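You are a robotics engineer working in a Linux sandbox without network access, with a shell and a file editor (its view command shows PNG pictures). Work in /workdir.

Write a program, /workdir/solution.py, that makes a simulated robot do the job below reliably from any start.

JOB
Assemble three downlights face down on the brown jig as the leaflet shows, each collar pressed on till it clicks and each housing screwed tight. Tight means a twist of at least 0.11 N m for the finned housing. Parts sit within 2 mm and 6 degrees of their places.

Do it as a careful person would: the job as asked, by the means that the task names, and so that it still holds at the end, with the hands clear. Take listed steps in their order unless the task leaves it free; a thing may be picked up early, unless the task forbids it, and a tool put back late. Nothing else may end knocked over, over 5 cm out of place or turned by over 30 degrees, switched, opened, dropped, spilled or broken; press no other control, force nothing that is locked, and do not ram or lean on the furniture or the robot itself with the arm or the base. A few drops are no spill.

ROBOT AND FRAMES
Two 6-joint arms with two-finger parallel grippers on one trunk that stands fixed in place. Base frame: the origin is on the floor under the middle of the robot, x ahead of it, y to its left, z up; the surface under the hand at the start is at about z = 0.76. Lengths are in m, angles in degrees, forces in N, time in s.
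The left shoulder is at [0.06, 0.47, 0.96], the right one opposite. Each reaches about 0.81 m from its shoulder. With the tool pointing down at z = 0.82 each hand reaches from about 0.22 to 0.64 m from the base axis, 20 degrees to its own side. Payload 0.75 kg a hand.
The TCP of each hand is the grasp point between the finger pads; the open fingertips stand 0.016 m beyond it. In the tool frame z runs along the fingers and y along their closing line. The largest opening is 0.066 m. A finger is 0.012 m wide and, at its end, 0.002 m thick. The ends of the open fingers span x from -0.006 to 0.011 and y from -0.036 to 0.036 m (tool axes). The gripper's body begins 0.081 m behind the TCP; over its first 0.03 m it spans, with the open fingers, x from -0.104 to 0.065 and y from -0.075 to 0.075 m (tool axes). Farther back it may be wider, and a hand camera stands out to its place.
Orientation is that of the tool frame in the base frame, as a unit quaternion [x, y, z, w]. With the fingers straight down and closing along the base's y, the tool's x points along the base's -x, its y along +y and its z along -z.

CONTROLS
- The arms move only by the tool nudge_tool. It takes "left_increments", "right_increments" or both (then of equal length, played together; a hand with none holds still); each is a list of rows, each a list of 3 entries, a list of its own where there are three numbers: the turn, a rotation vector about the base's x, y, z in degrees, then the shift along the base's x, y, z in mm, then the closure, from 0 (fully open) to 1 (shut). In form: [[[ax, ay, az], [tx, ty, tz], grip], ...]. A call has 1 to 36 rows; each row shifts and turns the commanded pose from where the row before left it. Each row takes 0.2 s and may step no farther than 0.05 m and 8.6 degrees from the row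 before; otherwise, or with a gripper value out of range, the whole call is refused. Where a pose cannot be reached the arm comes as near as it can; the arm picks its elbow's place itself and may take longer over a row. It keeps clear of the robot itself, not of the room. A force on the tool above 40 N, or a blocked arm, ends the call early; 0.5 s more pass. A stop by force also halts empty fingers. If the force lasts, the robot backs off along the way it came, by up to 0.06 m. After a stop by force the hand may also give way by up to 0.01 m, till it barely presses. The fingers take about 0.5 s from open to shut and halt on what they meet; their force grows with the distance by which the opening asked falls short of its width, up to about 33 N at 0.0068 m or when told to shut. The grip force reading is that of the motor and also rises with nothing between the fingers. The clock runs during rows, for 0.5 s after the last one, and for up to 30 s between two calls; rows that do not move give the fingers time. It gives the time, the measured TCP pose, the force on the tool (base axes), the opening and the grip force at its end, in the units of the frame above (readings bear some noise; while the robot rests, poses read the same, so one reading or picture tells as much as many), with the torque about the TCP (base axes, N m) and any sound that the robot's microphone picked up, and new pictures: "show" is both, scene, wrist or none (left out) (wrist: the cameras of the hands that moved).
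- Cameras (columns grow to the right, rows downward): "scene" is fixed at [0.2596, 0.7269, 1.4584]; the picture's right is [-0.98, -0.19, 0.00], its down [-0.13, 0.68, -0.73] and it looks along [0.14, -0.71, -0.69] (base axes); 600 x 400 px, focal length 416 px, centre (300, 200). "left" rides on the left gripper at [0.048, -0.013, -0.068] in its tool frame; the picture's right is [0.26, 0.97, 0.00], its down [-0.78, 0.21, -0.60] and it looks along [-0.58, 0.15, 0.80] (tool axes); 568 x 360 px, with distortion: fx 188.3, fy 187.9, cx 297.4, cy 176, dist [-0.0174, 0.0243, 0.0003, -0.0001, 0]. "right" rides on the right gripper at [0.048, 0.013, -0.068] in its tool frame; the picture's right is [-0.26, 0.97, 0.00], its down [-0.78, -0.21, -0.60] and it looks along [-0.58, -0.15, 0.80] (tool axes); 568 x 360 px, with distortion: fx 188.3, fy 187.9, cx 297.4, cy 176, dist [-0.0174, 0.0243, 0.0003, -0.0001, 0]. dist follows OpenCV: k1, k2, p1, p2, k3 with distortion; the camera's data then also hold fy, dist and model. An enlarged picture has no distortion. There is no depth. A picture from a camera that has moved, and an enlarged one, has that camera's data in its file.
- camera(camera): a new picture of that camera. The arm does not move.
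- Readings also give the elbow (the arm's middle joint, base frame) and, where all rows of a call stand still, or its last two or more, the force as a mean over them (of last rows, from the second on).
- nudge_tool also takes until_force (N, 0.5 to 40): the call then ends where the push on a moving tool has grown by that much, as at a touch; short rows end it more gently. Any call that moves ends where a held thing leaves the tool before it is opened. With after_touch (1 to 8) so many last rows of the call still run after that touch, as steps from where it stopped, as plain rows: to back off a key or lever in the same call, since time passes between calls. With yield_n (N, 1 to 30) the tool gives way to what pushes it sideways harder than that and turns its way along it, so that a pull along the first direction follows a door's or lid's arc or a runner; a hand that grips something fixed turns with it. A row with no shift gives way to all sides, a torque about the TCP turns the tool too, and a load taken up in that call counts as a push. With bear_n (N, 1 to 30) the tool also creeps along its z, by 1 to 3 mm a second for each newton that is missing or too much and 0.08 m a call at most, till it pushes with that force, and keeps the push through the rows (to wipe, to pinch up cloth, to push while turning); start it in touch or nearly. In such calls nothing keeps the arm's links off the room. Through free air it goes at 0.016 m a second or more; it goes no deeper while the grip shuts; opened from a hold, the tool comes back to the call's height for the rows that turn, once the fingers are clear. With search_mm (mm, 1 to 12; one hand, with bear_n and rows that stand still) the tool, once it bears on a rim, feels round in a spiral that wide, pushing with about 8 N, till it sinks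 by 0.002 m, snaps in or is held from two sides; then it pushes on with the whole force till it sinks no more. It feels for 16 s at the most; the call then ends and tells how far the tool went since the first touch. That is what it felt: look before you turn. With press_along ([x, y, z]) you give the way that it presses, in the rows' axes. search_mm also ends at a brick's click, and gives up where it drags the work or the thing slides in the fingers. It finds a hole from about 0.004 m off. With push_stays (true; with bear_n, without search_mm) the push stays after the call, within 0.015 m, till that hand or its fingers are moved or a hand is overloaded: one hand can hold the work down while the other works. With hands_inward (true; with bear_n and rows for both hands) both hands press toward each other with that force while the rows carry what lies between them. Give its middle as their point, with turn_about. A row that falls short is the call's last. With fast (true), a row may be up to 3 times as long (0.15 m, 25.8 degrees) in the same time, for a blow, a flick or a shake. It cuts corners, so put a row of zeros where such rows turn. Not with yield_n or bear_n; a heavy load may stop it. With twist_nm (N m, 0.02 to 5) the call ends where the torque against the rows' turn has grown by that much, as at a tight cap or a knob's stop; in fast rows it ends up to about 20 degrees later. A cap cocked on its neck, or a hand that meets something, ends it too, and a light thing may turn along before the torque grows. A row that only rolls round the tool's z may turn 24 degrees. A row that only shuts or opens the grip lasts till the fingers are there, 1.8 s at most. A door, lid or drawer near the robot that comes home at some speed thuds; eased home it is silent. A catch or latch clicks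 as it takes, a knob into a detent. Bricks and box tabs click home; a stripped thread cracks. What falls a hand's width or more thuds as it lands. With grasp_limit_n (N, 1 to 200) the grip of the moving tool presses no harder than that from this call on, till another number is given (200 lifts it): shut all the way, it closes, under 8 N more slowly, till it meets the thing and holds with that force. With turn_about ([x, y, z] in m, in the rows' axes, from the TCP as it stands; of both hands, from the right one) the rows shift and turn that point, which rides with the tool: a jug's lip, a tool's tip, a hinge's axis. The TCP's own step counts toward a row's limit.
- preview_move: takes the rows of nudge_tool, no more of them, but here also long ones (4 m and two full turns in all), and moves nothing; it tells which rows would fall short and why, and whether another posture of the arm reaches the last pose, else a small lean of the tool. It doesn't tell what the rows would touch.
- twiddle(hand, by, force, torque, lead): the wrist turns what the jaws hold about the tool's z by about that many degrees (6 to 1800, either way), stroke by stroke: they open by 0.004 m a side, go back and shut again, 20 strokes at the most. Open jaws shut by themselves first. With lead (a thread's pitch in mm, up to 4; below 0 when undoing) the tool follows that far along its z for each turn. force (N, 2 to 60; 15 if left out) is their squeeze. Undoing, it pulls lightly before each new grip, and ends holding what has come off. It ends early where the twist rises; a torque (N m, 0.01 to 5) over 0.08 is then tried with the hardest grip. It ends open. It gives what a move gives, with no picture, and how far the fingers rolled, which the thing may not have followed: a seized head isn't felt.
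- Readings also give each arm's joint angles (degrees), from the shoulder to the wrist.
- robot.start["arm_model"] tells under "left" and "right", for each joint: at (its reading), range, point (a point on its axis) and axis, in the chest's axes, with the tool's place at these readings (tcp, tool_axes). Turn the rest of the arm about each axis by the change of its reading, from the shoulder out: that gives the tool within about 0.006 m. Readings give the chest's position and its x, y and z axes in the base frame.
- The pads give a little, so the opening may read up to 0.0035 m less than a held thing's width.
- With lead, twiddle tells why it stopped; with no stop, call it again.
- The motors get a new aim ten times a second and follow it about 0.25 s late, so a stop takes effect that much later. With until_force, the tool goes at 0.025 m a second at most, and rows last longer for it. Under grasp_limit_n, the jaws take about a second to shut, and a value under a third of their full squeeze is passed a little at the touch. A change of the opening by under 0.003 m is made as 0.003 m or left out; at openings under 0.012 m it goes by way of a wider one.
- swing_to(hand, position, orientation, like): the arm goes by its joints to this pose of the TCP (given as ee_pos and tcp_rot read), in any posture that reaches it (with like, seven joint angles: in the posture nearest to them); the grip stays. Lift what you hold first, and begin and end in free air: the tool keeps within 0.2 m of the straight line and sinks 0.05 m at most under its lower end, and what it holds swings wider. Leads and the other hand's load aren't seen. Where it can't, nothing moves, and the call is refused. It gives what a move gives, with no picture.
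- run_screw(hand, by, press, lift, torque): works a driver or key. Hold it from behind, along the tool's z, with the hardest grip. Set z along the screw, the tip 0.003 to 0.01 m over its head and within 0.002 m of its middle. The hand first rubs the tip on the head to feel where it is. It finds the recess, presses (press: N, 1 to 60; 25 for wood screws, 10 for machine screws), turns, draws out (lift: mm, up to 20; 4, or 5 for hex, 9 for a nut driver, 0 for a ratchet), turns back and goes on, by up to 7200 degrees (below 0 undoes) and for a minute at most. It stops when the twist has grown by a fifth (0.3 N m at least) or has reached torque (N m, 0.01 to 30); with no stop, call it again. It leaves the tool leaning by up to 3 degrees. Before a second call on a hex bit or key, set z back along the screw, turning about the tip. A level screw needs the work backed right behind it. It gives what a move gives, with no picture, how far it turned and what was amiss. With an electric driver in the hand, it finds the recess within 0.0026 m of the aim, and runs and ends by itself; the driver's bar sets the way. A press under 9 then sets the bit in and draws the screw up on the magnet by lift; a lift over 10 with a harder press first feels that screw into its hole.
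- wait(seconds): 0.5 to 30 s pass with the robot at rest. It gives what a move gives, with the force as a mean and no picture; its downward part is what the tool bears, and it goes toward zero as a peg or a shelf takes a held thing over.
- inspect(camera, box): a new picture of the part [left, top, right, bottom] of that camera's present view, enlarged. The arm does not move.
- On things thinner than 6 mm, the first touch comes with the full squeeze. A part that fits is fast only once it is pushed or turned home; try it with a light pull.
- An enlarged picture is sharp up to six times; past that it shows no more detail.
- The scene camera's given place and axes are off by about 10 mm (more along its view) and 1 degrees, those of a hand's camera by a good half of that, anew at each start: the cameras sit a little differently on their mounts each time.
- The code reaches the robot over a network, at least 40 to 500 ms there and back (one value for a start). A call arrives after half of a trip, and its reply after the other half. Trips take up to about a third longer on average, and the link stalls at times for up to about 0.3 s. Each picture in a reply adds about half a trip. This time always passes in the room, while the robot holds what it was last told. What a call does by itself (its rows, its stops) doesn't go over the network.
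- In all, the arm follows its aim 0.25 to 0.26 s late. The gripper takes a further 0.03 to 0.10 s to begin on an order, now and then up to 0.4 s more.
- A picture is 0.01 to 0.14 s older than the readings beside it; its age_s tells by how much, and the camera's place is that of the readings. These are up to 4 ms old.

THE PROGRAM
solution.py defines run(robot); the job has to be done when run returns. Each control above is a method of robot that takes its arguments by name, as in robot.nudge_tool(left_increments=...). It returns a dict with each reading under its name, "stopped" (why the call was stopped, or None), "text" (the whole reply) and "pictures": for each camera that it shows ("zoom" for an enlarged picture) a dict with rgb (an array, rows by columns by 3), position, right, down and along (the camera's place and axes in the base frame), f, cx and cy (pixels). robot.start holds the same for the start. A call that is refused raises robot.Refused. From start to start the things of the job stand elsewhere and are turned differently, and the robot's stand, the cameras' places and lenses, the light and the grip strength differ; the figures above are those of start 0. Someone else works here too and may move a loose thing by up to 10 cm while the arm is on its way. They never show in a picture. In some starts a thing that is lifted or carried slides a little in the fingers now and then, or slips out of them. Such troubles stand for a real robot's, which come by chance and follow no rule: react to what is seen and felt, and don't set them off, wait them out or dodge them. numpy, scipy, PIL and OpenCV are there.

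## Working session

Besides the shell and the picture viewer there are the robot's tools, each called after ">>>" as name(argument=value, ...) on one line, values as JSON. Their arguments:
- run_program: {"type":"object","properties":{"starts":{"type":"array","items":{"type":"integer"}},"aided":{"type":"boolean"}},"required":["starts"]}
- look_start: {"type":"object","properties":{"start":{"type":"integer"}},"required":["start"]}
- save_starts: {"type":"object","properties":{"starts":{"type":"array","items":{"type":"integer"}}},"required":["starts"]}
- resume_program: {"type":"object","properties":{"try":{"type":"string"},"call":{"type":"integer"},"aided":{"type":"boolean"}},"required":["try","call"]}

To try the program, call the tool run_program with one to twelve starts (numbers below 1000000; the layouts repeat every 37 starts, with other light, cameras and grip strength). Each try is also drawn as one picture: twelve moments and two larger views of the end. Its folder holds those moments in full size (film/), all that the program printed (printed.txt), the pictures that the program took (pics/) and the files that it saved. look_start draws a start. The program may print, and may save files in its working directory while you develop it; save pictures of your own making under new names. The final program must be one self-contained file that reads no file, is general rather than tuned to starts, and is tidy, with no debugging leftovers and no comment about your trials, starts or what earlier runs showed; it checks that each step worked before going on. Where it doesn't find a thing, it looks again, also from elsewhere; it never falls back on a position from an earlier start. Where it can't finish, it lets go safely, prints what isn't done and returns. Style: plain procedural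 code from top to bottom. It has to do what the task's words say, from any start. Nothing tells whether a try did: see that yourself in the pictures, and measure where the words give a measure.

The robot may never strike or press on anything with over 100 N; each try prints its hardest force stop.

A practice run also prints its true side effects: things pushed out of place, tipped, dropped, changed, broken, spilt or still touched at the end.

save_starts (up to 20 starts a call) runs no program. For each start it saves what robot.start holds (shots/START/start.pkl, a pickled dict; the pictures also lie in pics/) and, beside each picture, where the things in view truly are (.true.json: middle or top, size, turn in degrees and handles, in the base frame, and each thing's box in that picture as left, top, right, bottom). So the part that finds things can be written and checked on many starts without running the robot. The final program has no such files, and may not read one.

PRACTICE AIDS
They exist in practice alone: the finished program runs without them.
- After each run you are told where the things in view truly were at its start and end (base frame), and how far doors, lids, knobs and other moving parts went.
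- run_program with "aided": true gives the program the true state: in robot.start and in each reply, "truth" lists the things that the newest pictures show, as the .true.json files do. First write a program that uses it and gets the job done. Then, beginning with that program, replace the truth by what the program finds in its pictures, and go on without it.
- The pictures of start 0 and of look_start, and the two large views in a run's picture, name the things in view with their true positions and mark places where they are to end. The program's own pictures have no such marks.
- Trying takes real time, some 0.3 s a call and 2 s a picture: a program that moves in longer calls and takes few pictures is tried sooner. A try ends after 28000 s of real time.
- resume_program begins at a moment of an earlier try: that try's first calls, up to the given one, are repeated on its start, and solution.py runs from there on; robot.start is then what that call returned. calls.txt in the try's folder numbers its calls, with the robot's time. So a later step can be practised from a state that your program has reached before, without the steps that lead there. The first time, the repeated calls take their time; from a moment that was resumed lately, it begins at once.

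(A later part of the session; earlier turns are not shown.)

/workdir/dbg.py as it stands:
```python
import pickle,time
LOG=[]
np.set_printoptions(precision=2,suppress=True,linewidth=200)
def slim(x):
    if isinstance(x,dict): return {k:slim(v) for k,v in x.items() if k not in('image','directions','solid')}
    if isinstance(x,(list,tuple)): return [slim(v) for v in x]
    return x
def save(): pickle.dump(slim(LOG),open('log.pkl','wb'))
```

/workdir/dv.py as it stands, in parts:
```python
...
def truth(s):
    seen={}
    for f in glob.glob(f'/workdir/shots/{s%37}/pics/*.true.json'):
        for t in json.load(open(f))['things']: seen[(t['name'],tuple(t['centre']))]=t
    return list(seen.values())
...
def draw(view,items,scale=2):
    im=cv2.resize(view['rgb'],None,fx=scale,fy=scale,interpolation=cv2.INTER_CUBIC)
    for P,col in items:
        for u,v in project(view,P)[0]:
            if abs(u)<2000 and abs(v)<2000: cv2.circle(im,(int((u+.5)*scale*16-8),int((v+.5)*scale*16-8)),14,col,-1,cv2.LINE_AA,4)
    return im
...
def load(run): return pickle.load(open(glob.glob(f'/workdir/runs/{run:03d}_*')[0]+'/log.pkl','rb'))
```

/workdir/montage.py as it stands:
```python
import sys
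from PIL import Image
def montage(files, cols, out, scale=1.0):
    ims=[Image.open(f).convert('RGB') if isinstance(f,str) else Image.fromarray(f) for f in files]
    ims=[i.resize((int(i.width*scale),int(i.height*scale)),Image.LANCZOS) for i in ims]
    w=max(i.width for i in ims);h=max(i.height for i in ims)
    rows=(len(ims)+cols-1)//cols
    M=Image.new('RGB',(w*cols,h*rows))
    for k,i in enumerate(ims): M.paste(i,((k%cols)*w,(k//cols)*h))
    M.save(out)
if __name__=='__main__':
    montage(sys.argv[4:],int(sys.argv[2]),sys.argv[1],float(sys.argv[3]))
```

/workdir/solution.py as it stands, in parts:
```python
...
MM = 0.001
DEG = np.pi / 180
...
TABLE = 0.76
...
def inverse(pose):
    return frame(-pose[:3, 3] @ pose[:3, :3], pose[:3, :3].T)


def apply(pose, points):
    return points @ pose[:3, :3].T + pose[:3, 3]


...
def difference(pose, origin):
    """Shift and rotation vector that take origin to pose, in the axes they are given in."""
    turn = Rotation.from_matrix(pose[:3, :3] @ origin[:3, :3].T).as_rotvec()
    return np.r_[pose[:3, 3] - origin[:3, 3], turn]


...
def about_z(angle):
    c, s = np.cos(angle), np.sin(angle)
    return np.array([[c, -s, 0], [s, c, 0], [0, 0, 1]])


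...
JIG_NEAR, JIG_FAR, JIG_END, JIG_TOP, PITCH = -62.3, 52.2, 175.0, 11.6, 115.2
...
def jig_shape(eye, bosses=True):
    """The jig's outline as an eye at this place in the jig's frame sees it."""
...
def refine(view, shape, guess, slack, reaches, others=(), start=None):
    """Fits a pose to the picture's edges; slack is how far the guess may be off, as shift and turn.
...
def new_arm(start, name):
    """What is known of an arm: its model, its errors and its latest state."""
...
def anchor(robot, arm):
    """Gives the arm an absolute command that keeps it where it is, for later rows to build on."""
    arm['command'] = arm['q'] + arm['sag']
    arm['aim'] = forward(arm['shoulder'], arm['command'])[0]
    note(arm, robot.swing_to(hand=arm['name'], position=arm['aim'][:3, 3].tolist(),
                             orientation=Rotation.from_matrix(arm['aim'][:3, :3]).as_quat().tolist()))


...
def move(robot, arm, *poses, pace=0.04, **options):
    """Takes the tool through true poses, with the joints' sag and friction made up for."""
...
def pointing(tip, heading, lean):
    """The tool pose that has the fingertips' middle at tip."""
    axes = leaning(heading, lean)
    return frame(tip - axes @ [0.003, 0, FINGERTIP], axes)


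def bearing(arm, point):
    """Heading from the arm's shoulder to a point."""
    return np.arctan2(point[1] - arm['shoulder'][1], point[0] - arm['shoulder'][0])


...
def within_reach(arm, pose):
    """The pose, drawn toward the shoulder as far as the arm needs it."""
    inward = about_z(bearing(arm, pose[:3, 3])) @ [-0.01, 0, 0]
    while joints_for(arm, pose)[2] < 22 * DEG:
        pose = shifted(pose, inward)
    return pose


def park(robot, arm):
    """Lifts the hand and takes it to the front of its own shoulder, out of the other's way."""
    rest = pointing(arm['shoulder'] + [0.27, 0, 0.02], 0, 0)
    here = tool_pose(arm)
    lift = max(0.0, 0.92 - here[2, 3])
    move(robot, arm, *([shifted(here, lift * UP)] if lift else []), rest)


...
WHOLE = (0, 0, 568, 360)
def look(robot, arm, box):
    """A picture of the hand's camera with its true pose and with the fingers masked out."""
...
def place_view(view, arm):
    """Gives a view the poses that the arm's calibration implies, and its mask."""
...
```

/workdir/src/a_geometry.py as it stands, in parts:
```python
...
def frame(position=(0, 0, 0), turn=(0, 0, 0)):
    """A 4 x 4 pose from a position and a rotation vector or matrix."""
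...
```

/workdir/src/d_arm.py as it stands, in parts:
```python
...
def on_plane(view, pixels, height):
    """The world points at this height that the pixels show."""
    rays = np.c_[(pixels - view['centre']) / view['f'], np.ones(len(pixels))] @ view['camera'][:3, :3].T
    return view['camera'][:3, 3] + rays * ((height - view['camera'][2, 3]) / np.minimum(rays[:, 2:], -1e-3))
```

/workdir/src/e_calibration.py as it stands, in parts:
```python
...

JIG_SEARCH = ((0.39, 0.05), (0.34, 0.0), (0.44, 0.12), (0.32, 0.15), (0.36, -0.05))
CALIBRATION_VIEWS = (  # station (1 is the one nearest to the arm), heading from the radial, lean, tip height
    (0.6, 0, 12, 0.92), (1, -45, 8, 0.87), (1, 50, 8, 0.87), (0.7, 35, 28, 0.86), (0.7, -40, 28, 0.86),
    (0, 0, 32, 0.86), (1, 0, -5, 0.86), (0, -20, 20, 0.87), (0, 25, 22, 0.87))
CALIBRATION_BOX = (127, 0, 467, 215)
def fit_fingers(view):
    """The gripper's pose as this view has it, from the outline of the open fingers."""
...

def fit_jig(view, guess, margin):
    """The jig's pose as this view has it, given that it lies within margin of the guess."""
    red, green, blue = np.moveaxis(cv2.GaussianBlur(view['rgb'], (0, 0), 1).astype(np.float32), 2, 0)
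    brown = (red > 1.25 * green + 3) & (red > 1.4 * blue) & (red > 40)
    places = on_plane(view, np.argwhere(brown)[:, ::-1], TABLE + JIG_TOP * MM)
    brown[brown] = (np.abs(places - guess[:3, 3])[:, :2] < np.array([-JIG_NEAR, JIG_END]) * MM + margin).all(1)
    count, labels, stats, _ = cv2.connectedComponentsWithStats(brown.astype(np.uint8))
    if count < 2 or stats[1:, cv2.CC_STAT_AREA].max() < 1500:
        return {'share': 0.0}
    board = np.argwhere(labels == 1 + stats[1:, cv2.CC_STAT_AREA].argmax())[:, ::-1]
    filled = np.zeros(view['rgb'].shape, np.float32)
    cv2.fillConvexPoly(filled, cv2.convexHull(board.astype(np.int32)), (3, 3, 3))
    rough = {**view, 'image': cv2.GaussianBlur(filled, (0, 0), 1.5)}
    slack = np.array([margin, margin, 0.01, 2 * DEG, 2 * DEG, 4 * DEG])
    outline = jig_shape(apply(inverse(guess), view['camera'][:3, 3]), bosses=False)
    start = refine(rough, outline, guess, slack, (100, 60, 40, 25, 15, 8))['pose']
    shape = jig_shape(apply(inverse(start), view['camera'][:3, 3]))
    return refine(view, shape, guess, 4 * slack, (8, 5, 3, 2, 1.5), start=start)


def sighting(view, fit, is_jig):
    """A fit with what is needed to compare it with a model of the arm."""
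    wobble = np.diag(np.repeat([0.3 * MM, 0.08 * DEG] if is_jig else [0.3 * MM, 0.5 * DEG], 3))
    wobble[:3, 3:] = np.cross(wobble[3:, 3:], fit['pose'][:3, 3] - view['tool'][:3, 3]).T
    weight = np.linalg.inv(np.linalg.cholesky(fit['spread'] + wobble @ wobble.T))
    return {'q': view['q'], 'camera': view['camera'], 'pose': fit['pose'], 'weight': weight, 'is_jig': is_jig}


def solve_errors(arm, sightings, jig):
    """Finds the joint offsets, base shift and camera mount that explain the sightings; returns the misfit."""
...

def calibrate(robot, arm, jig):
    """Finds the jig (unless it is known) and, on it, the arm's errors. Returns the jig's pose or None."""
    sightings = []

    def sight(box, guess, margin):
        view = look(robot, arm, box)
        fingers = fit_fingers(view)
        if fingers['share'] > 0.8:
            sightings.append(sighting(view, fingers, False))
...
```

View /workdir/v/a.png

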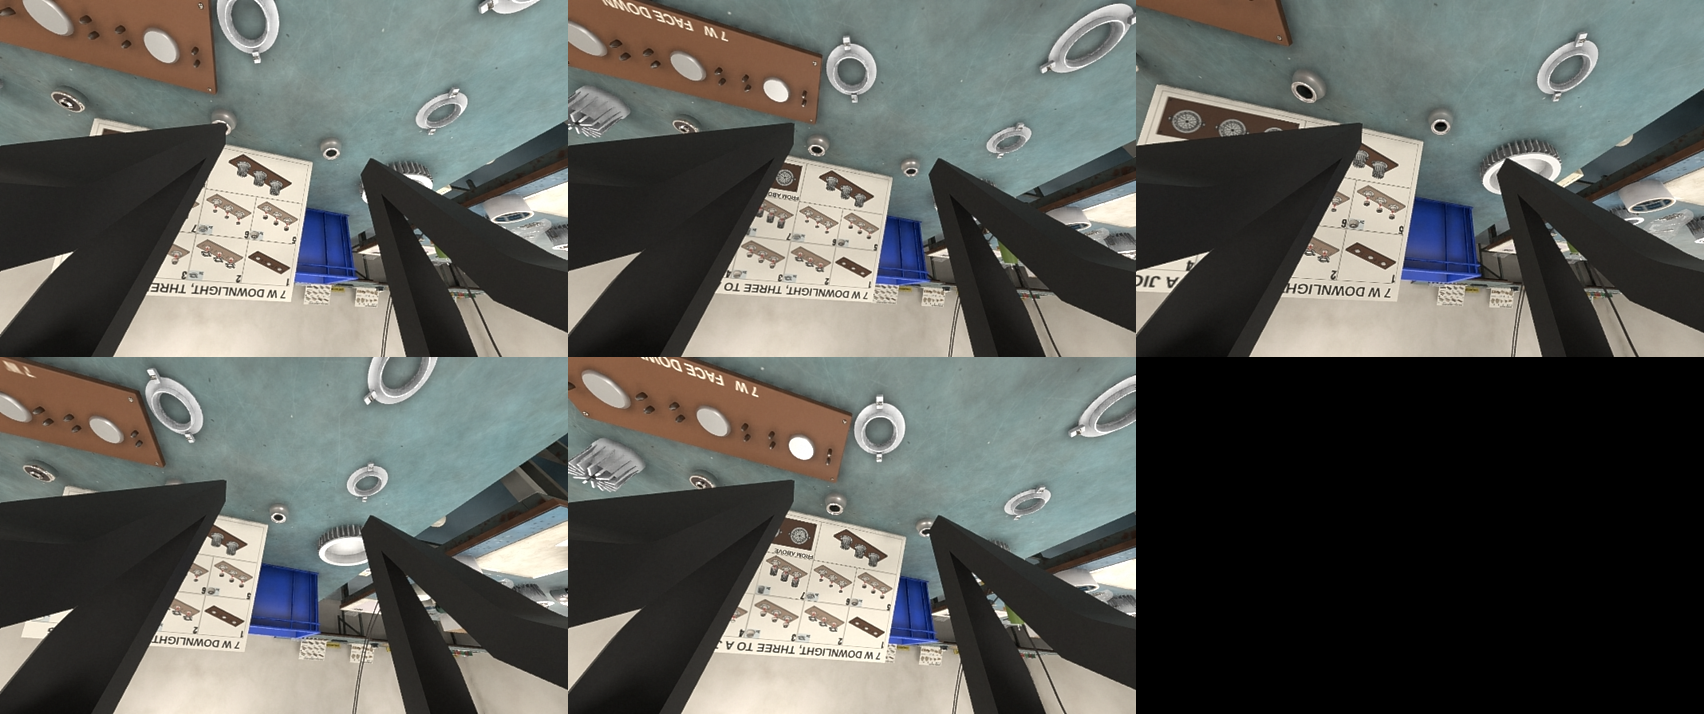

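```bash
cd /workdir && cat > s2.py <<'E'
from dv import *
for s in range(20):
    st=pickle.load(open(f'shots/{s}/start.pkl','rb'))
    p=st['pictures']['scene']
    rgb=np.asarray(p['rgb'])
    view=dict(camera=frame(p['position'],np.transpose([p['right'],p['down'],p['along']])),f=p['f'],centre=np.array([p['cx'],p['cy']]))
    red,green,blue=np.moveaxis(cv2.GaussianBlur(rgb,(0,0),1).astype(np.float32),2,0)
    brown=(red>1.25*green+3)&(red>1.4*blue)&(red>40)
    P=on_plane(view,np.argwhere(brown)[:,::-1],0.7716)
    P=P[(abs(P[:,0]-0.48)<0.16)&(abs(P[:,1])<0.45)]
    T=truth(s); C=np.array([t['centre'] for t in T if t['name'] in('trim ring','small bowl','spot lens','led module','small collar','finned housing')])
    j=(np.percentile(P,2,axis=0)+np.percentile(P,98,axis=0))/2
    print(s,np.round(p['position'],2),len(P),j[:2].round(2),(np.percentile(P,98,axis=0)-np.percentile(P,2,axis=0))[:2].round(2),len(C),(C.min(0)-j)[:2].round(2),(C.max(0)-j)[:2].round(2),C.min(0)[:2].round(2),C.max(0)[:2].round(2),sorted({t['name'] for t in T}-{'trim ring','small bowl','spot lens','led module','small collar','finned housing'}))
E
python s2.py
```

```text
0 [0.26 0.73 1.46] 2150 [ 0.47 -0.06] [0.11 0.28] 16 [-0.23 -0.37] [0.18 0.46] [ 0.24 -0.43] [0.65 0.4 ] []
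1 [0.22 0.87 1.47] 2455 [0.47 0.03] [0.1  0.33] 16 [-0.23 -0.39] [0.1  0.51] [ 0.24 -0.36] [0.57 0.54] []
2 [0.18 0.56 1.69] 468 [0.47 0.07] [0.1  0.12] 16 [-0.18 -0.53] [0.14 0.38] [ 0.29 -0.46] [0.6  0.45] []
3 [0.07 0.72 1.99] 3073 [ 0.51 -0.05] [0.1  0.31] 16 [-0.21 -0.42] [0.17 0.4 ] [ 0.3  -0.47] [0.67 0.35] []
4 [-0.24  0.86  2.27] 771 [ 0.45 -0.16] [0.1  0.33] 16 [-0.19 -0.36] [0.18 0.49] [ 0.26 -0.51] [0.63 0.33] []
5 [0.23 1.08 1.63] 2660 [ 0.48 -0.08] [0.1  0.34] 15 [-0.17 -0.36] [0.17 0.46] [ 0.32 -0.44] [0.65 0.38] []
6 [0.11 0.8  1.88] 2716 [ 0.53 -0.08] [0.11 0.33] 16 [-0.2  -0.42] [0.15 0.45] [ 0.33 -0.5 ] [0.68 0.37] []
7 [-0.18 -0.99  2.22] 1231 [ 0.51 -0.13] [0.1  0.24] 16 [-0.18 -0.35] [0.21 0.57] [ 0.33 -0.48] [0.72 0.44] []
8 [ 0.15 -0.95  1.5 ] 2297 [ 0.48 -0.22] [0.1  0.33] 16 [-0.23 -0.44] [0.12 0.52] [ 0.24 -0.66] [0.6 0.3] []
9 [-0.3   0.64  1.91] 2637 [ 0.47 -0.04] [0.11 0.3 ] 16 [-0.22 -0.31] [0.12 0.49] [ 0.25 -0.34] [0.59 0.46] []
10 [-0.2  -0.73  2.31] 1291 [0.49 0.03] [0.1  0.26] 16 [-0.23 -0.39] [0.13 0.5 ] [ 0.26 -0.36] [0.62 0.53] []
11 [-0.08 -0.65  2.01] 1051 [0.48 0.08] [0.1  0.34] 16 [-0.24 -0.45] [0.15 0.38] [ 0.24 -0.37] [0.63 0.46] []
12 [-0.12 -0.87  1.76] 2412 [ 0.48 -0.04] [0.11 0.27] 16 [-0.22 -0.42] [0.1  0.44] [ 0.26 -0.46] [0.57 0.4 ] []
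13 [0.24 0.83 1.46] 2954 [ 0.52 -0.07] [0.11 0.34] 16 [-0.23 -0.42] [0.23 0.49] [ 0.29 -0.49] [0.74 0.41] []
14 [-0.24 -0.92  2.2 ] 1853 [ 0.47 -0.06] [0.1  0.31] 16 [-0.19 -0.32] [0.26 0.55] [ 0.27 -0.38] [0.72 0.49] []
15 [0.17 0.78 1.39] 4421 [0.47 0.  ] [0.11 0.33] 16 [-0.18 -0.4 ] [0.13 0.38] [ 0.29 -0.4 ] [0.6  0.38] []
16 [0.18 0.54 1.7 ] 2339 [0.52 0.  ] [0.23 0.34] 16 [-0.26 -0.45] [0.06 0.44] [ 0.27 -0.45] [0.59 0.45] []
17 [0.04 0.54 1.7 ] 1118 [ 0.45 -0.01] [0.11 0.33] 16 [-0.21 -0.37] [0.13 0.49] [ 0.24 -0.39] [0.57 0.47] []
18 [0.27 0.77 1.43] 3081 [ 0.53 -0.07] [0.11 0.34] 16 [-0.22 -0.4 ] [0.19 0.45] [ 0.31 -0.47] [0.71 0.38] []
19 [0.03 0.93 1.89] 2180 [0.5  0.13] [0.26 0.48] 16 [-0.24 -0.49] [0.07 0.38] [ 0.26 -0.36] [0.57 0.51] []
```

```bash
cd /workdir && python - <<'E'
import re
s=open('src/e_calibration.py').read()
s=s.replace("""JIG_SEARCH = ((0.39, 0.05), (0.34, 0.0), (0.44, 0.12), (0.32, 0.15), (0.36, -0.05))
""","")
old=s[s.index("def fit_jig"):s.index("def sighting")]
new='''def brown_patch(view, middle, margin):
    """The pixels of the largest brown patch that lies within margin of a jig with this middle."""
    red, green, blue = np.moveaxis(cv2.GaussianBlur(view['rgb'], (0, 0), 1).astype(np.float32), 2, 0)
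    brown = (red > 1.25 * green + 3) & (red > 1.4 * blue) & (red > 40)
    places = on_plane(view, np.argwhere(brown)[:, ::-1], TABLE + JIG_TOP * MM)
    brown[brown] = (np.abs(places - middle)[:, :2] < np.array([-JIG_NEAR, JIG_END]) * MM + margin).all(1)
    count, labels, stats, _ = cv2.connectedComponentsWithStats(brown.astype(np.uint8))
    if count < 2 or stats[1:, cv2.CC_STAT_AREA].max() < 800:
        return None
    return np.argwhere(labels == 1 + stats[1:, cv2.CC_STAT_AREA].argmax())[:, ::-1]


def fit_jig(view, guess, margin):
    """The jig's pose as this view has it, given that it lies within margin of the guess."""
    board = brown_patch(view, guess[:3, 3], margin)
    if board is None:
        return {'share': 0.0}
    filled = np.zeros(view['rgb'].shape, np.float32)
    cv2.fillConvexPoly(filled, cv2.convexHull(board.astype(np.int32)), (3, 3, 3))
    rough = {**view, 'image': cv2.GaussianBlur(filled, (0, 0), 1.5)}
    slack = np.array([margin, margin, 0.01, 2 * DEG, 2 * DEG, 4 * DEG])
    outline = jig_shape(apply(inverse(guess), view['camera'][:3, 3]), bosses=False)
    start = refine(rough, outline, guess, slack, (100, 60, 40, 25, 15, 8))['pose']
    shape = jig_shape(apply(inverse(start), view['camera'][:3, 3]))
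    return refine(view, shape, guess, 4 * slack, (8, 5, 3, 2, 1.5), start=start)


'''
s=s.replace(old,new)
old=s[s.index("def calibrate"):]
new='''def sight_jig(arm, view, guess, margin, sightings):
    """Adds what a view shows of the fingers and the jig to the sightings; tells whether the jig was there."""
    fingers = fit_fingers(view)
    if fingers['share'] > 0.8:
        sightings.append(sighting(view, fingers, False))
        arm['mount'] = inverse(fingers['pose']) @ view['camera']
    board = fit_jig(place_view(view, arm), guess, margin)
    LOG.append(('cal', arm['name'], view, board, fingers))
    if board['share'] > 0.55:
        sightings.append(sighting(view, board, True))
    return board['share'] > 0.55


def calibrate(robot, arm, jig):
    """Finds the jig (unless it is known) and, on it, the arm's errors. Returns the jig's pose or None."""
    sightings = []
    middle = np.array([0.48, 0.0, TABLE]) if jig is None else jig[:3, 3]
    for back, aside in ((0.13, 0), (0.11, 0), (0.16, 0), (0.08, 0.15), (0.12, 0), (0.12, -0.15), (0.12, 0)):
        heading = bearing(arm, middle) / 3
        tip = middle + about_z(heading) @ [-back, aside, 0.21]
        move(robot, arm, within_reach(arm, pointing(tip, heading, 14 * DEG)))
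        view = look(robot, arm, WHOLE)
        board = brown_patch(view, middle, [0.1, 0.25])
        if board is None:
            continue
        places = on_plane(view, board, TABLE + JIG_TOP * MM)
        seen = np.r_[np.percentile(places[:, :2], [1, 99], axis=0).mean(0), TABLE]
        centred, middle = np.linalg.norm(seen - middle) < 0.06, seen if jig is None else middle
        if (centred or jig is not None) and sight_jig(arm, view, frame(middle), 0.06, sightings):
            break
    else:
        return None
    if jig is None:
        jig = frame([*sightings[-1]['pose'][:2, 3], TABLE])
    solve_errors(arm, sightings, jig)
    for station, turn, lean, height in CALIBRATION_VIEWS:
        tip = np.r_[jig[:2, 3] + [0, station * arm['side'] * PITCH * MM], height]
        move(robot, arm, within_reach(arm, pointing(tip, bearing(arm, tip) + turn * DEG, lean * DEG)))
        sight_jig(arm, look(robot, arm, CALIBRATION_BOX), jig, 0.04, sightings)
        misfits = solve_errors(arm, sightings, jig)
    print(arm['name'], len(sightings), misfits.round(1), arm['offsets'] / DEG, arm['base'] / MM, difference(arm['mount'], arm['stated_mount']) / np.repeat([MM, DEG], 3))
    return jig if (misfits < 2).sum() >= 5 else None


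'''
s=s.replace(old,new)
open('src/e_calibration.py','w').write(s)
E
cat > exp.py <<'E'
def run(robot):
  try:
    arms={n:new_arm(robot.start,n) for n in ('left','right')}
    for a in arms.values(): anchor(robot,a); park(robot,a)
    jig=None
    for a in arms.values():
        jig=calibrate(robot,a,jig); print(jig[:3,3])
        LOG.append(('arm',dict(a),jig))
        ys=[y for y in jig[1,3]+np.array([-0.44,-0.22,0,0.22,0.44]) if y*a['side']>0]
        for k,y in enumerate(sorted(ys,key=abs)):
            for x,lean in ((0.54,18),(0.41,6),(0.27,0))[::1-2*(k%2)]:
                move(robot,a,within_reach(a,pointing(np.array([x,y,0.95]),0,lean*DEG))); LOG.append(('survey',a['name'],look(robot,a,(117,0,477,228))))
        park(robot,a)
  finally:
    save()
E
cat src/*.py dbg.py exp.py > solution.py && python -c "import solution"
```

```text
(no output)
```

>>> run_program(starts=[8,19,4,13,14,16])

```text
start 8: the program ran to its end; ended at 158 s after 78 calls; force stops 0; side effects: none; picture: runs/026_start8/film.png
truly, at the start (base frame, m): trim ring middle [0.303, 0.252, 0.766], turned 151.0 degrees; small bowl middle [0.58, 0.166, 0.773], turned -121.0 degrees; spot lens middle [0.35, -0.158, 0.765], turned -90.0 degrees; led module middle [0.244, -0.317, 0.765], turned -109.0 degrees; trim ring middle [0.418, -0.009, 0.766], turned 21.0 degrees; small bowl middle [0.263, 0.139, 0.773], turned -94.0 degrees; led module middle [0.37, -0.274, 0.765], turned 12.0 degrees; trim ring middle [0.456, 0.305, 0.766], turned -156.0 degrees; small bowl middle [0.575, -0.041, 0.773], turned 16.0 degrees; spot lens middle [0.253, -0.087, 0.765], turned -138.0 degrees; led module middle [0.276, -0.658, 0.765], turned 138.0 degrees; small collar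 middle [0.305, -0.246, 0.771], turned -27.0 degrees; finned housing middle [0.388, -0.637, 0.791], turned -55.0 degrees; small collar middle [0.452, -0.45, 0.771], turned -65.0 degrees; finned housing middle [0.342, -0.457, 0.791], turned 131.0 degrees; small collar middle [0.599, -0.282, 0.771], turned -104.0 degrees
truly, at the end (base frame, m): trim ring middle [0.303, 0.252, 0.766], turned 151.0 degrees; small bowl middle [0.58, 0.166, 0.773], turned -121.0 degrees; spot lens middle [0.35, -0.158, 0.765], turned -90.0 degrees; led module middle [0.244, -0.317, 0.765], turned -109.0 degrees; trim ring middle [0.418, -0.009, 0.766], turned 21.0 degrees; small bowl middle [0.263, 0.139, 0.773], turned -94.0 degrees; spot lens middle [0.273, -0.374, 0.765], turned -87.0 degrees; led module middle [0.37, -0.274, 0.765], turned 12.0 degrees; trim ring middle [0.456, 0.305, 0.766], turned -156.0 degrees; small bowl middle [0.575, -0.041, 0.773], turned 16.0 degrees; spot lens middle [0.253, -0.087, 0.765], turned -138.0 degrees; led module middle [0.276, -0.658, 0.765], turned 138.0 degrees; small collar middle [0.305, -0.246, 0.771], turned -27.0 degrees; finned housing middle [0.388, -0.637, 0.791], turned -55.0 degrees; small collar middle [0.452, -0.45, 0.771], turned -65.0 degrees; finned housing middle [0.342, -0.457, 0.791], turned 131.0 degrees
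left 20 [0.4 3.1 1.  2.5 1.5 1.4 2.7 1.1 2.9 1.5] [-1.03 -0.66 -0.39  4.74  1.35 -1.95] [-26.52 -17.03  -9.47] [-4.39 -1.7   7.94 -0.59  0.37  0.04]
[ 0.45 -0.24  0.76]
right 20 [0.6 0.7 0.9 0.4 0.4 0.6 1.  0.7 1.2 0.5] [ 0.88 -0.27  0.09 -2.81 -0.82  3.02] [-23.14 -10.07  -2.12] [-0.57  2.4   1.85  0.3  -0.2  -0.1 ]
[ 0.45 -0.24  0.76]

start 19: the program ran to its end; ended at 132 s after 76 calls; force stops 0; side effects: none; picture: runs/026_start19/film.png
truly, at the start (base frame, m): trim ring middle [0.278, 0.247, 0.766], turned -99.0 degrees; small bowl middle [0.475, 0.512, 0.773], turned 135.0 degrees; spot lens middle [0.34, -0.066, 0.765], turned 50.0 degrees; led module middle [0.27, -0.211, 0.765], turned 96.0 degrees; trim ring middle [0.397, 0.347, 0.766], turned -91.0 degrees; small bowl middle [0.484, 0.402, 0.773], turned -50.0 degrees; spot lens middle [0.341, 0.161, 0.765], turned -123.0 degrees; led module middle [0.56, 0.059, 0.765], turned -111.0 degrees; trim ring middle [0.525, 0.258, 0.766], turned -132.0 degrees; small bowl middle [0.292, 0.387, 0.773], turned -31.0 degrees; spot lens middle [0.332, -0.002, 0.765], turned 47.0 degrees; led module middle [0.572, -0.115, 0.765], turned -178.0 degrees; small collar middle [0.265, -0.054, 0.771], turned -102.0 degrees; finned housing middle [0.484, -0.362, 0.791], turned -12.0 degrees; small collar middle [0.352, -0.298, 0.771], turned -161.0 degrees; finned housing middle [0.56, -0.246, 0.791], turned -86.0 degrees
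truly, at the end (base frame, m): trim ring middle [0.278, 0.247, 0.766], turned -99.0 degrees; small bowl middle [0.475, 0.512, 0.773], turned 135.0 degrees; spot lens middle [0.34, -0.066, 0.765], turned 50.0 degrees; led module middle [0.27, -0.211, 0.765], turned 96.0 degrees; trim ring middle [0.397, 0.347, 0.766], turned -91.0 degrees; small bowl middle [0.484, 0.402, 0.773], turned -50.0 degrees; spot lens middle [0.341, 0.161, 0.765], turned -123.0 degrees; led module middle [0.56, 0.059, 0.765], turned -111.0 degrees; trim ring middle [0.525, 0.258, 0.766], turned -132.0 degrees; small bowl middle [0.292, 0.387, 0.773], turned -31.0 degrees; spot lens middle [0.332, -0.002, 0.765], turned 47.0 degrees; led module middle [0.572, -0.115, 0.765], turned -178.0 degrees; small collar middle [0.265, -0.054, 0.771], turned -102.0 degrees; finned housing middle [0.484, -0.362, 0.791], turned -12.0 degrees; small collar middle [0.352, -0.298, 0.771], turned -161.0 degrees; finned housing middle [0.56, -0.246, 0.791], turned -86.0 degrees
left 20 [2.8 0.6 1.  0.5 0.6 0.3 0.5 0.4 0.4 1.1] [ 1.03 -0.55  0.04 -2.65  0.62  1.07] [13.83 -0.64 -3.02] [-2.29  1.91 -3.44 -1.   -0.27 -0.09]
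[0.48 0.02 0.76]
right 20 [2.9 0.4 0.9 0.9 0.5 1.  0.8 0.6 0.8 0.5] [ 0.41 -0.24 -0.31 -0.85  0.62 -0.38] [14.1  -3.37 -2.75] [-6.07 -3.64  0.86  0.13  0.22 -0.1 ]
[0.48 0.02 0.76]

start 4: the program ran to its end; ended at 130 s after 78 calls; force stops 0; side effects: none; picture: runs/026_start4/film.png
truly, at the start (base frame, m): trim ring middle [0.334, 0.187, 0.766], turned -79.0 degrees; small bowl middle [0.274, 0.279, 0.773], turned -99.0 degrees; led module middle [0.582, -0.058, 0.765], turned -96.0 degrees; trim ring middle [0.354, -0.053, 0.766], turned 70.0 degrees; small bowl middle [0.45, 0.215, 0.773], turned 48.0 degrees; led module middle [0.322, -0.402, 0.765], turned 86.0 degrees; trim ring middle [0.515, 0.119, 0.766], turned -92.0 degrees; small bowl middle [0.619, 0.331, 0.773], turned 116.0 degrees; spot lens middle [0.51, -0.365, 0.765], turned -138.0 degrees; led module middle [0.257, -0.073, 0.765], turned 112.0 degrees; small collar middle [0.259, -0.298, 0.771], turned 151.0 degrees; finned housing middle [0.349, -0.244, 0.791], turned 128.0 degrees; small collar middle [0.489, -0.442, 0.771], turned 167.0 degrees; finned housing middle [0.606, -0.442, 0.791], turned 43.0 degrees; small collar middle [0.629, -0.225, 0.771], turned -132.0 degrees; finned housing middle [0.29, -0.513, 0.791], turned -105.0 degrees
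truly, at the end (base frame, m): trim ring middle [0.334, 0.187, 0.766], turned -79.0 degrees; small bowl middle [0.274, 0.279, 0.773], turned -99.0 degrees; led module middle [0.582, -0.058, 0.765], turned -96.0 degrees; trim ring middle [0.354, -0.053, 0.766], turned 70.0 degrees; small bowl middle [0.45, 0.215, 0.773], turned 48.0 degrees; led module middle [0.322, -0.402, 0.765], turned 86.0 degrees; trim ring middle [0.515, 0.119, 0.766], turned -92.0 degrees; small bowl middle [0.619, 0.331, 0.773], turned 116.0 degrees; spot lens middle [0.51, -0.365, 0.765], turned -138.0 degrees; led module middle [0.257, -0.073, 0.765], turned 112.0 degrees; small collar middle [0.259, -0.298, 0.771], turned 151.0 degrees; finned housing middle [0.349, -0.244, 0.791], turned 128.0 degrees; small collar middle [0.489, -0.442, 0.771], turned 167.0 degrees; finned housing middle [0.606, -0.442, 0.791], turned 43.0 degrees; small collar middle [0.629, -0.225, 0.771], turned -132.0 degrees; finned housing middle [0.29, -0.513, 0.791], turned -105.0 degrees
left 20 [2.9 1.  2.4 1.  1.4 1.5 2.2 1.9 1.2 2.8] [ 0.71 -0.18  0.38 -1.45 -1.81 -2.87] [0.48 4.45 1.97] [-0.13  0.51 10.28  0.    0.27 -0.05]
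[ 0.48 -0.12  0.76]
right 19 [2.9 0.1 0.7 0.6 0.4 0.9 0.8 0.6 0.5] [-1.39 -0.57  0.23  4.96 -1.34 -2.94] [ 3.18 -3.54 -2.19] [-6.09  0.67  4.7   0.2  -0.28  0.26]
[ 0.48 -0.12  0.76]

start 13: the program ran to its end; ended at 137 s after 78 calls; force stops 0; side effects: none; picture: runs/026_start13/film.png
truly, at the start (base frame, m): trim ring middle [0.351, 0.164, 0.766], turned -65.0 degrees; small bowl middle [0.313, 0.05, 0.773], turned 167.0 degrees; spot lens middle [0.455, 0.149, 0.765], turned 122.0 degrees; led module middle [0.623, -0.198, 0.765], turned -159.0 degrees; trim ring middle [0.445, 0.308, 0.766], turned 14.0 degrees; small bowl middle [0.421, 0.412, 0.773], turned -32.0 degrees; spot lens middle [0.319, -0.154, 0.765], turned -112.0 degrees; led module middle [0.38, -0.144, 0.765], turned -15.0 degrees; trim ring middle [0.569, 0.311, 0.766], turned -178.0 degrees; small bowl middle [0.661, 0.346, 0.773], turned 8.0 degrees; led module middle [0.49, -0.326, 0.765], turned -13.0 degrees; small collar middle [0.288, -0.493, 0.771], turned -177.0 degrees; finned housing middle [0.319, -0.36, 0.791], turned 142.0 degrees; small collar middle [0.391, -0.266, 0.771], turned 27.0 degrees; finned housing middle [0.743, -0.366, 0.791], turned 101.0 degrees; small collar middle [0.57, -0.301, 0.771], turned -149.0 degrees
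truly, at the end (base frame, m): trim ring middle [0.351, 0.164, 0.766], turned -65.0 degrees; small bowl middle [0.313, 0.05, 0.773], turned 167.0 degrees; led module middle [0.623, -0.198, 0.765], turned -159.0 degrees; trim ring middle [0.445, 0.308, 0.766], turned 14.0 degrees; small bowl middle [0.421, 0.412, 0.773], turned -32.0 degrees; spot lens middle [0.319, -0.154, 0.765], turned -112.0 degrees; led module middle [0.38, -0.144, 0.765], turned -15.0 degrees; trim ring middle [0.569, 0.311, 0.766], turned -178.0 degrees; small bowl middle [0.661, 0.346, 0.773], turned 8.0 degrees; led module middle [0.49, -0.326, 0.765], turned -13.0 degrees; small collar middle [0.288, -0.493, 0.771], turned -177.0 degrees; finned housing middle [0.319, -0.36, 0.791], turned 142.0 degrees; small collar middle [0.391, -0.266, 0.771], turned 27.0 degrees; finned housing middle [0.743, -0.366, 0.791], turned 101.0 degrees; small collar middle [0.57, -0.301, 0.771], turned -149.0 degrees; finned housing middle [0.436, -0.448, 0.791], turned 1.0 degrees
left 20 [0.5 2.  1.  1.  1.3 1.1 1.5 2.1 1.2 3.1] [ 0.12 -0.09 -0.49  0.32  0.75 -5.24] [ -6.15 -12.89  -2.02] [ 0.61  1.25  2.02 -0.12  0.48  0.42]
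[ 0.52 -0.09  0.76]
right 20 [0.5 0.6 0.8 0.6 0.3 0.9 0.7 0.7 1.1 0.6] [ 0.11 -0.09 -0.36 -0.79 -0.24  7.27] [ -7.98 -10.67  -3.02] [ 1.29  2.85 -3.47 -0.   -0.31  0.15]
[ 0.52 -0.09  0.76]

start 14: the program ran to its end; ended at 128 s after 76 calls; force stops 0; side effects: none; picture: runs/026_start14/film.png
truly, at the start (base frame, m): trim ring middle [0.298, 0.217, 0.766], turned 32.0 degrees; small bowl middle [0.274, 0.045, 0.773], turned -67.0 degrees; spot lens middle [0.382, 0.31, 0.765], turned 126.0 degrees; led module middle [0.566, -0.288, 0.765], turned 162.0 degrees; trim ring middle [0.438, 0.209, 0.766], turned -2.0 degrees; small bowl middle [0.506, 0.491, 0.773], turned 131.0 degrees; led module middle [0.552, -0.022, 0.765], turned 47.0 degrees; trim ring middle [0.323, 0.43, 0.766], turned 147.0 degrees; small bowl middle [0.495, 0.394, 0.773], turned 10.0 degrees; led module middle [0.428, -0.303, 0.765], turned 88.0 degrees; small collar middle [0.364, -0.303, 0.771], turned -105.0 degrees; finned housing middle [0.331, -0.381, 0.791], turned 119.0 degrees; small collar middle [0.5, -0.265, 0.771], turned 58.0 degrees; finned housing middle [0.476, -0.367, 0.791], turned 170.0 degrees; small collar middle [0.344, -0.219, 0.771], turned 93.0 degrees; finned housing middle [0.724, -0.293, 0.791], turned -100.0 degrees
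truly, at the end (base frame, m): trim ring middle [0.298, 0.217, 0.766], turned 32.0 degrees; small bowl middle [0.274, 0.045, 0.773], turned -67.0 degrees; led module middle [0.566, -0.288, 0.765], turned 162.0 degrees; trim ring middle [0.438, 0.209, 0.766], turned -2.0 degrees; small bowl middle [0.506, 0.491, 0.773], turned 131.0 degrees; spot lens middle [0.28, -0.2, 0.765], turned -15.0 degrees; led module middle [0.552, -0.022, 0.765], turned 47.0 degrees; trim ring middle [0.323, 0.43, 0.766], turned 147.0 degrees; small bowl middle [0.495, 0.394, 0.773], turned 10.0 degrees; led module middle [0.428, -0.303, 0.765], turned 88.0 degrees; small collar middle [0.364, -0.303, 0.771], turned -105.0 degrees; finned housing middle [0.331, -0.381, 0.791], turned 119.0 degrees; small collar middle [0.5, -0.265, 0.771], turned 58.0 degrees; finned housing middle [0.476, -0.367, 0.791], turned 170.0 degrees; small collar middle [0.344, -0.219, 0.771], turned 93.0 degrees; finned housing middle [0.724, -0.293, 0.791], turned -100.0 degrees
left 20 [3.1 0.6 0.9 0.7 1.1 0.4 0.8 0.6 0.6 1.5] [ 0.89  0.14 -0.54 -1.67 -1.77  1.8 ] [ 0.56 16.26 -1.47] [ 2.49  1.22 -1.22  0.09 -0.35 -0.27]
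[ 0.48 -0.01  0.76]
right 20 [0.8 0.8 0.8 0.8 0.6 1.3 1.3 0.8 1.1 0.5] [ 0.64  0.29 -0.35 -2.11  1.08 -4.68] [12.7  17.07  0.01] [ 2.69 -4.73  6.52  0.52  0.34 -0.14]
[ 0.48 -0.01  0.76]

start 16: the program ran to its end; ended at 148 s after 76 calls; force stops 0; side effects: none; picture: runs/026_start16/film.png
truly, at the start (base frame, m): trim ring middle [0.287, 0.285, 0.766], turned -2.0 degrees; small bowl middle [0.277, 0.446, 0.773], turned -34.0 degrees; spot lens middle [0.342, -0.076, 0.765], turned 160.0 degrees; led module middle [0.356, 0.001, 0.765], turned -42.0 degrees; trim ring middle [0.408, 0.257, 0.766], turned -103.0 degrees; small bowl middle [0.417, 0.363, 0.773], turned -85.0 degrees; led module middle [0.311, -0.447, 0.765], turned 128.0 degrees; trim ring middle [0.545, 0.23, 0.766], turned 89.0 degrees; small bowl middle [0.429, 0.435, 0.773], turned 77.0 degrees; spot lens middle [0.266, 0.152, 0.765], turned -67.0 degrees; led module middle [0.402, -0.354, 0.765], turned 43.0 degrees; small collar middle [0.303, -0.32, 0.771], turned 126.0 degrees; finned housing middle [0.291, -0.208, 0.791], turned -145.0 degrees; small collar middle [0.367, -0.289, 0.771], turned -174.0 degrees; finned housing middle [0.586, -0.266, 0.791], turned -126.0 degrees; small collar middle [0.506, -0.259, 0.771], turned -4.0 degrees
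truly, at the end (base frame, m): trim ring middle [0.287, 0.285, 0.766], turned -2.0 degrees; small bowl middle [0.277, 0.446, 0.773], turned -34.0 degrees; spot lens middle [0.342, -0.076, 0.765], turned 160.0 degrees; led module middle [0.356, 0.001, 0.765], turned -42.0 degrees; trim ring middle [0.408, 0.257, 0.766], turned -103.0 degrees; small bowl middle [0.417, 0.363, 0.773], turned -85.0 degrees; led module middle [0.311, -0.447, 0.765], turned 128.0 degrees; trim ring middle [0.545, 0.23, 0.766], turned 89.0 degrees; small bowl middle [0.429, 0.435, 0.773], turned 77.0 degrees; led module middle [0.402, -0.354, 0.765], turned 43.0 degrees; small collar middle [0.303, -0.32, 0.771], turned 126.0 degrees; finned housing middle [0.291, -0.208, 0.791], turned -145.0 degrees; small collar middle [0.367, -0.289, 0.771], turned -174.0 degrees; finned housing middle [0.586, -0.266, 0.791], turned -126.0 degrees; small collar middle [0.506, -0.259, 0.771], turned -4.0 degrees; finned housing middle [0.702, -0.298, 0.791], turned 42.0 degrees
left 20 [3.  0.7 1.  0.6 1.1 0.5 0.9 0.4 0.3 1.2] [-0.09 -0.14  0.03  0.9   1.1   2.34] [ 5.93 -7.69 -1.33] [ 2.48 -1.59  5.32  0.36 -0.53 -0.46]
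[ 0.47 -0.03  0.76]
right 20 [2.7 0.7 0.6 0.7 0.3 0.8 0.6 0.5 0.6 0.7] [-0.63 -0.49  0.25  2.29  1.63  0.3 ] [ 9.23 -9.51 -1.65] [-4.77 -0.61 -0.28  0.3   0.17 -0.69]
[ 0.47 -0.03  0.76]
```

```bash
cd /workdir && cat >> dv.py <<'E'
def loads(run,s): return pickle.load(open(f'/workdir/runs/{run:03d}_start{s}/log.pkl','rb'))
E
cat > s3.py <<'E'
from dv import *
L=loads(26,int(sys.argv[1]))
ims=[]
for e in [e for e in L if e[0]=='cal' and e[1]=='left'][:6]:
    _,n,v,b,f=e
    if 'pose' not in b: continue
    sh=jig_shape(apply(inverse(b['pose']),v['camera'][:3,3]))
    ims.append(draw(v,[(apply(b['pose'],sh['points']),(0,255,0))],1.5)); print(b['share'],f['share'])
montage(ims,2,'v/a.png')
E
python s3.py 4
```

```text
0.7263758778572083 0.9803805351257324
0.7540938854217529 0.9498268365859985
0.569595992565155 0.981371283531189
0.7211343050003052 0.9831728935241699
0.726897120475769 0.9870933294296265
0.8247929215431213 0.9871184825897217
```

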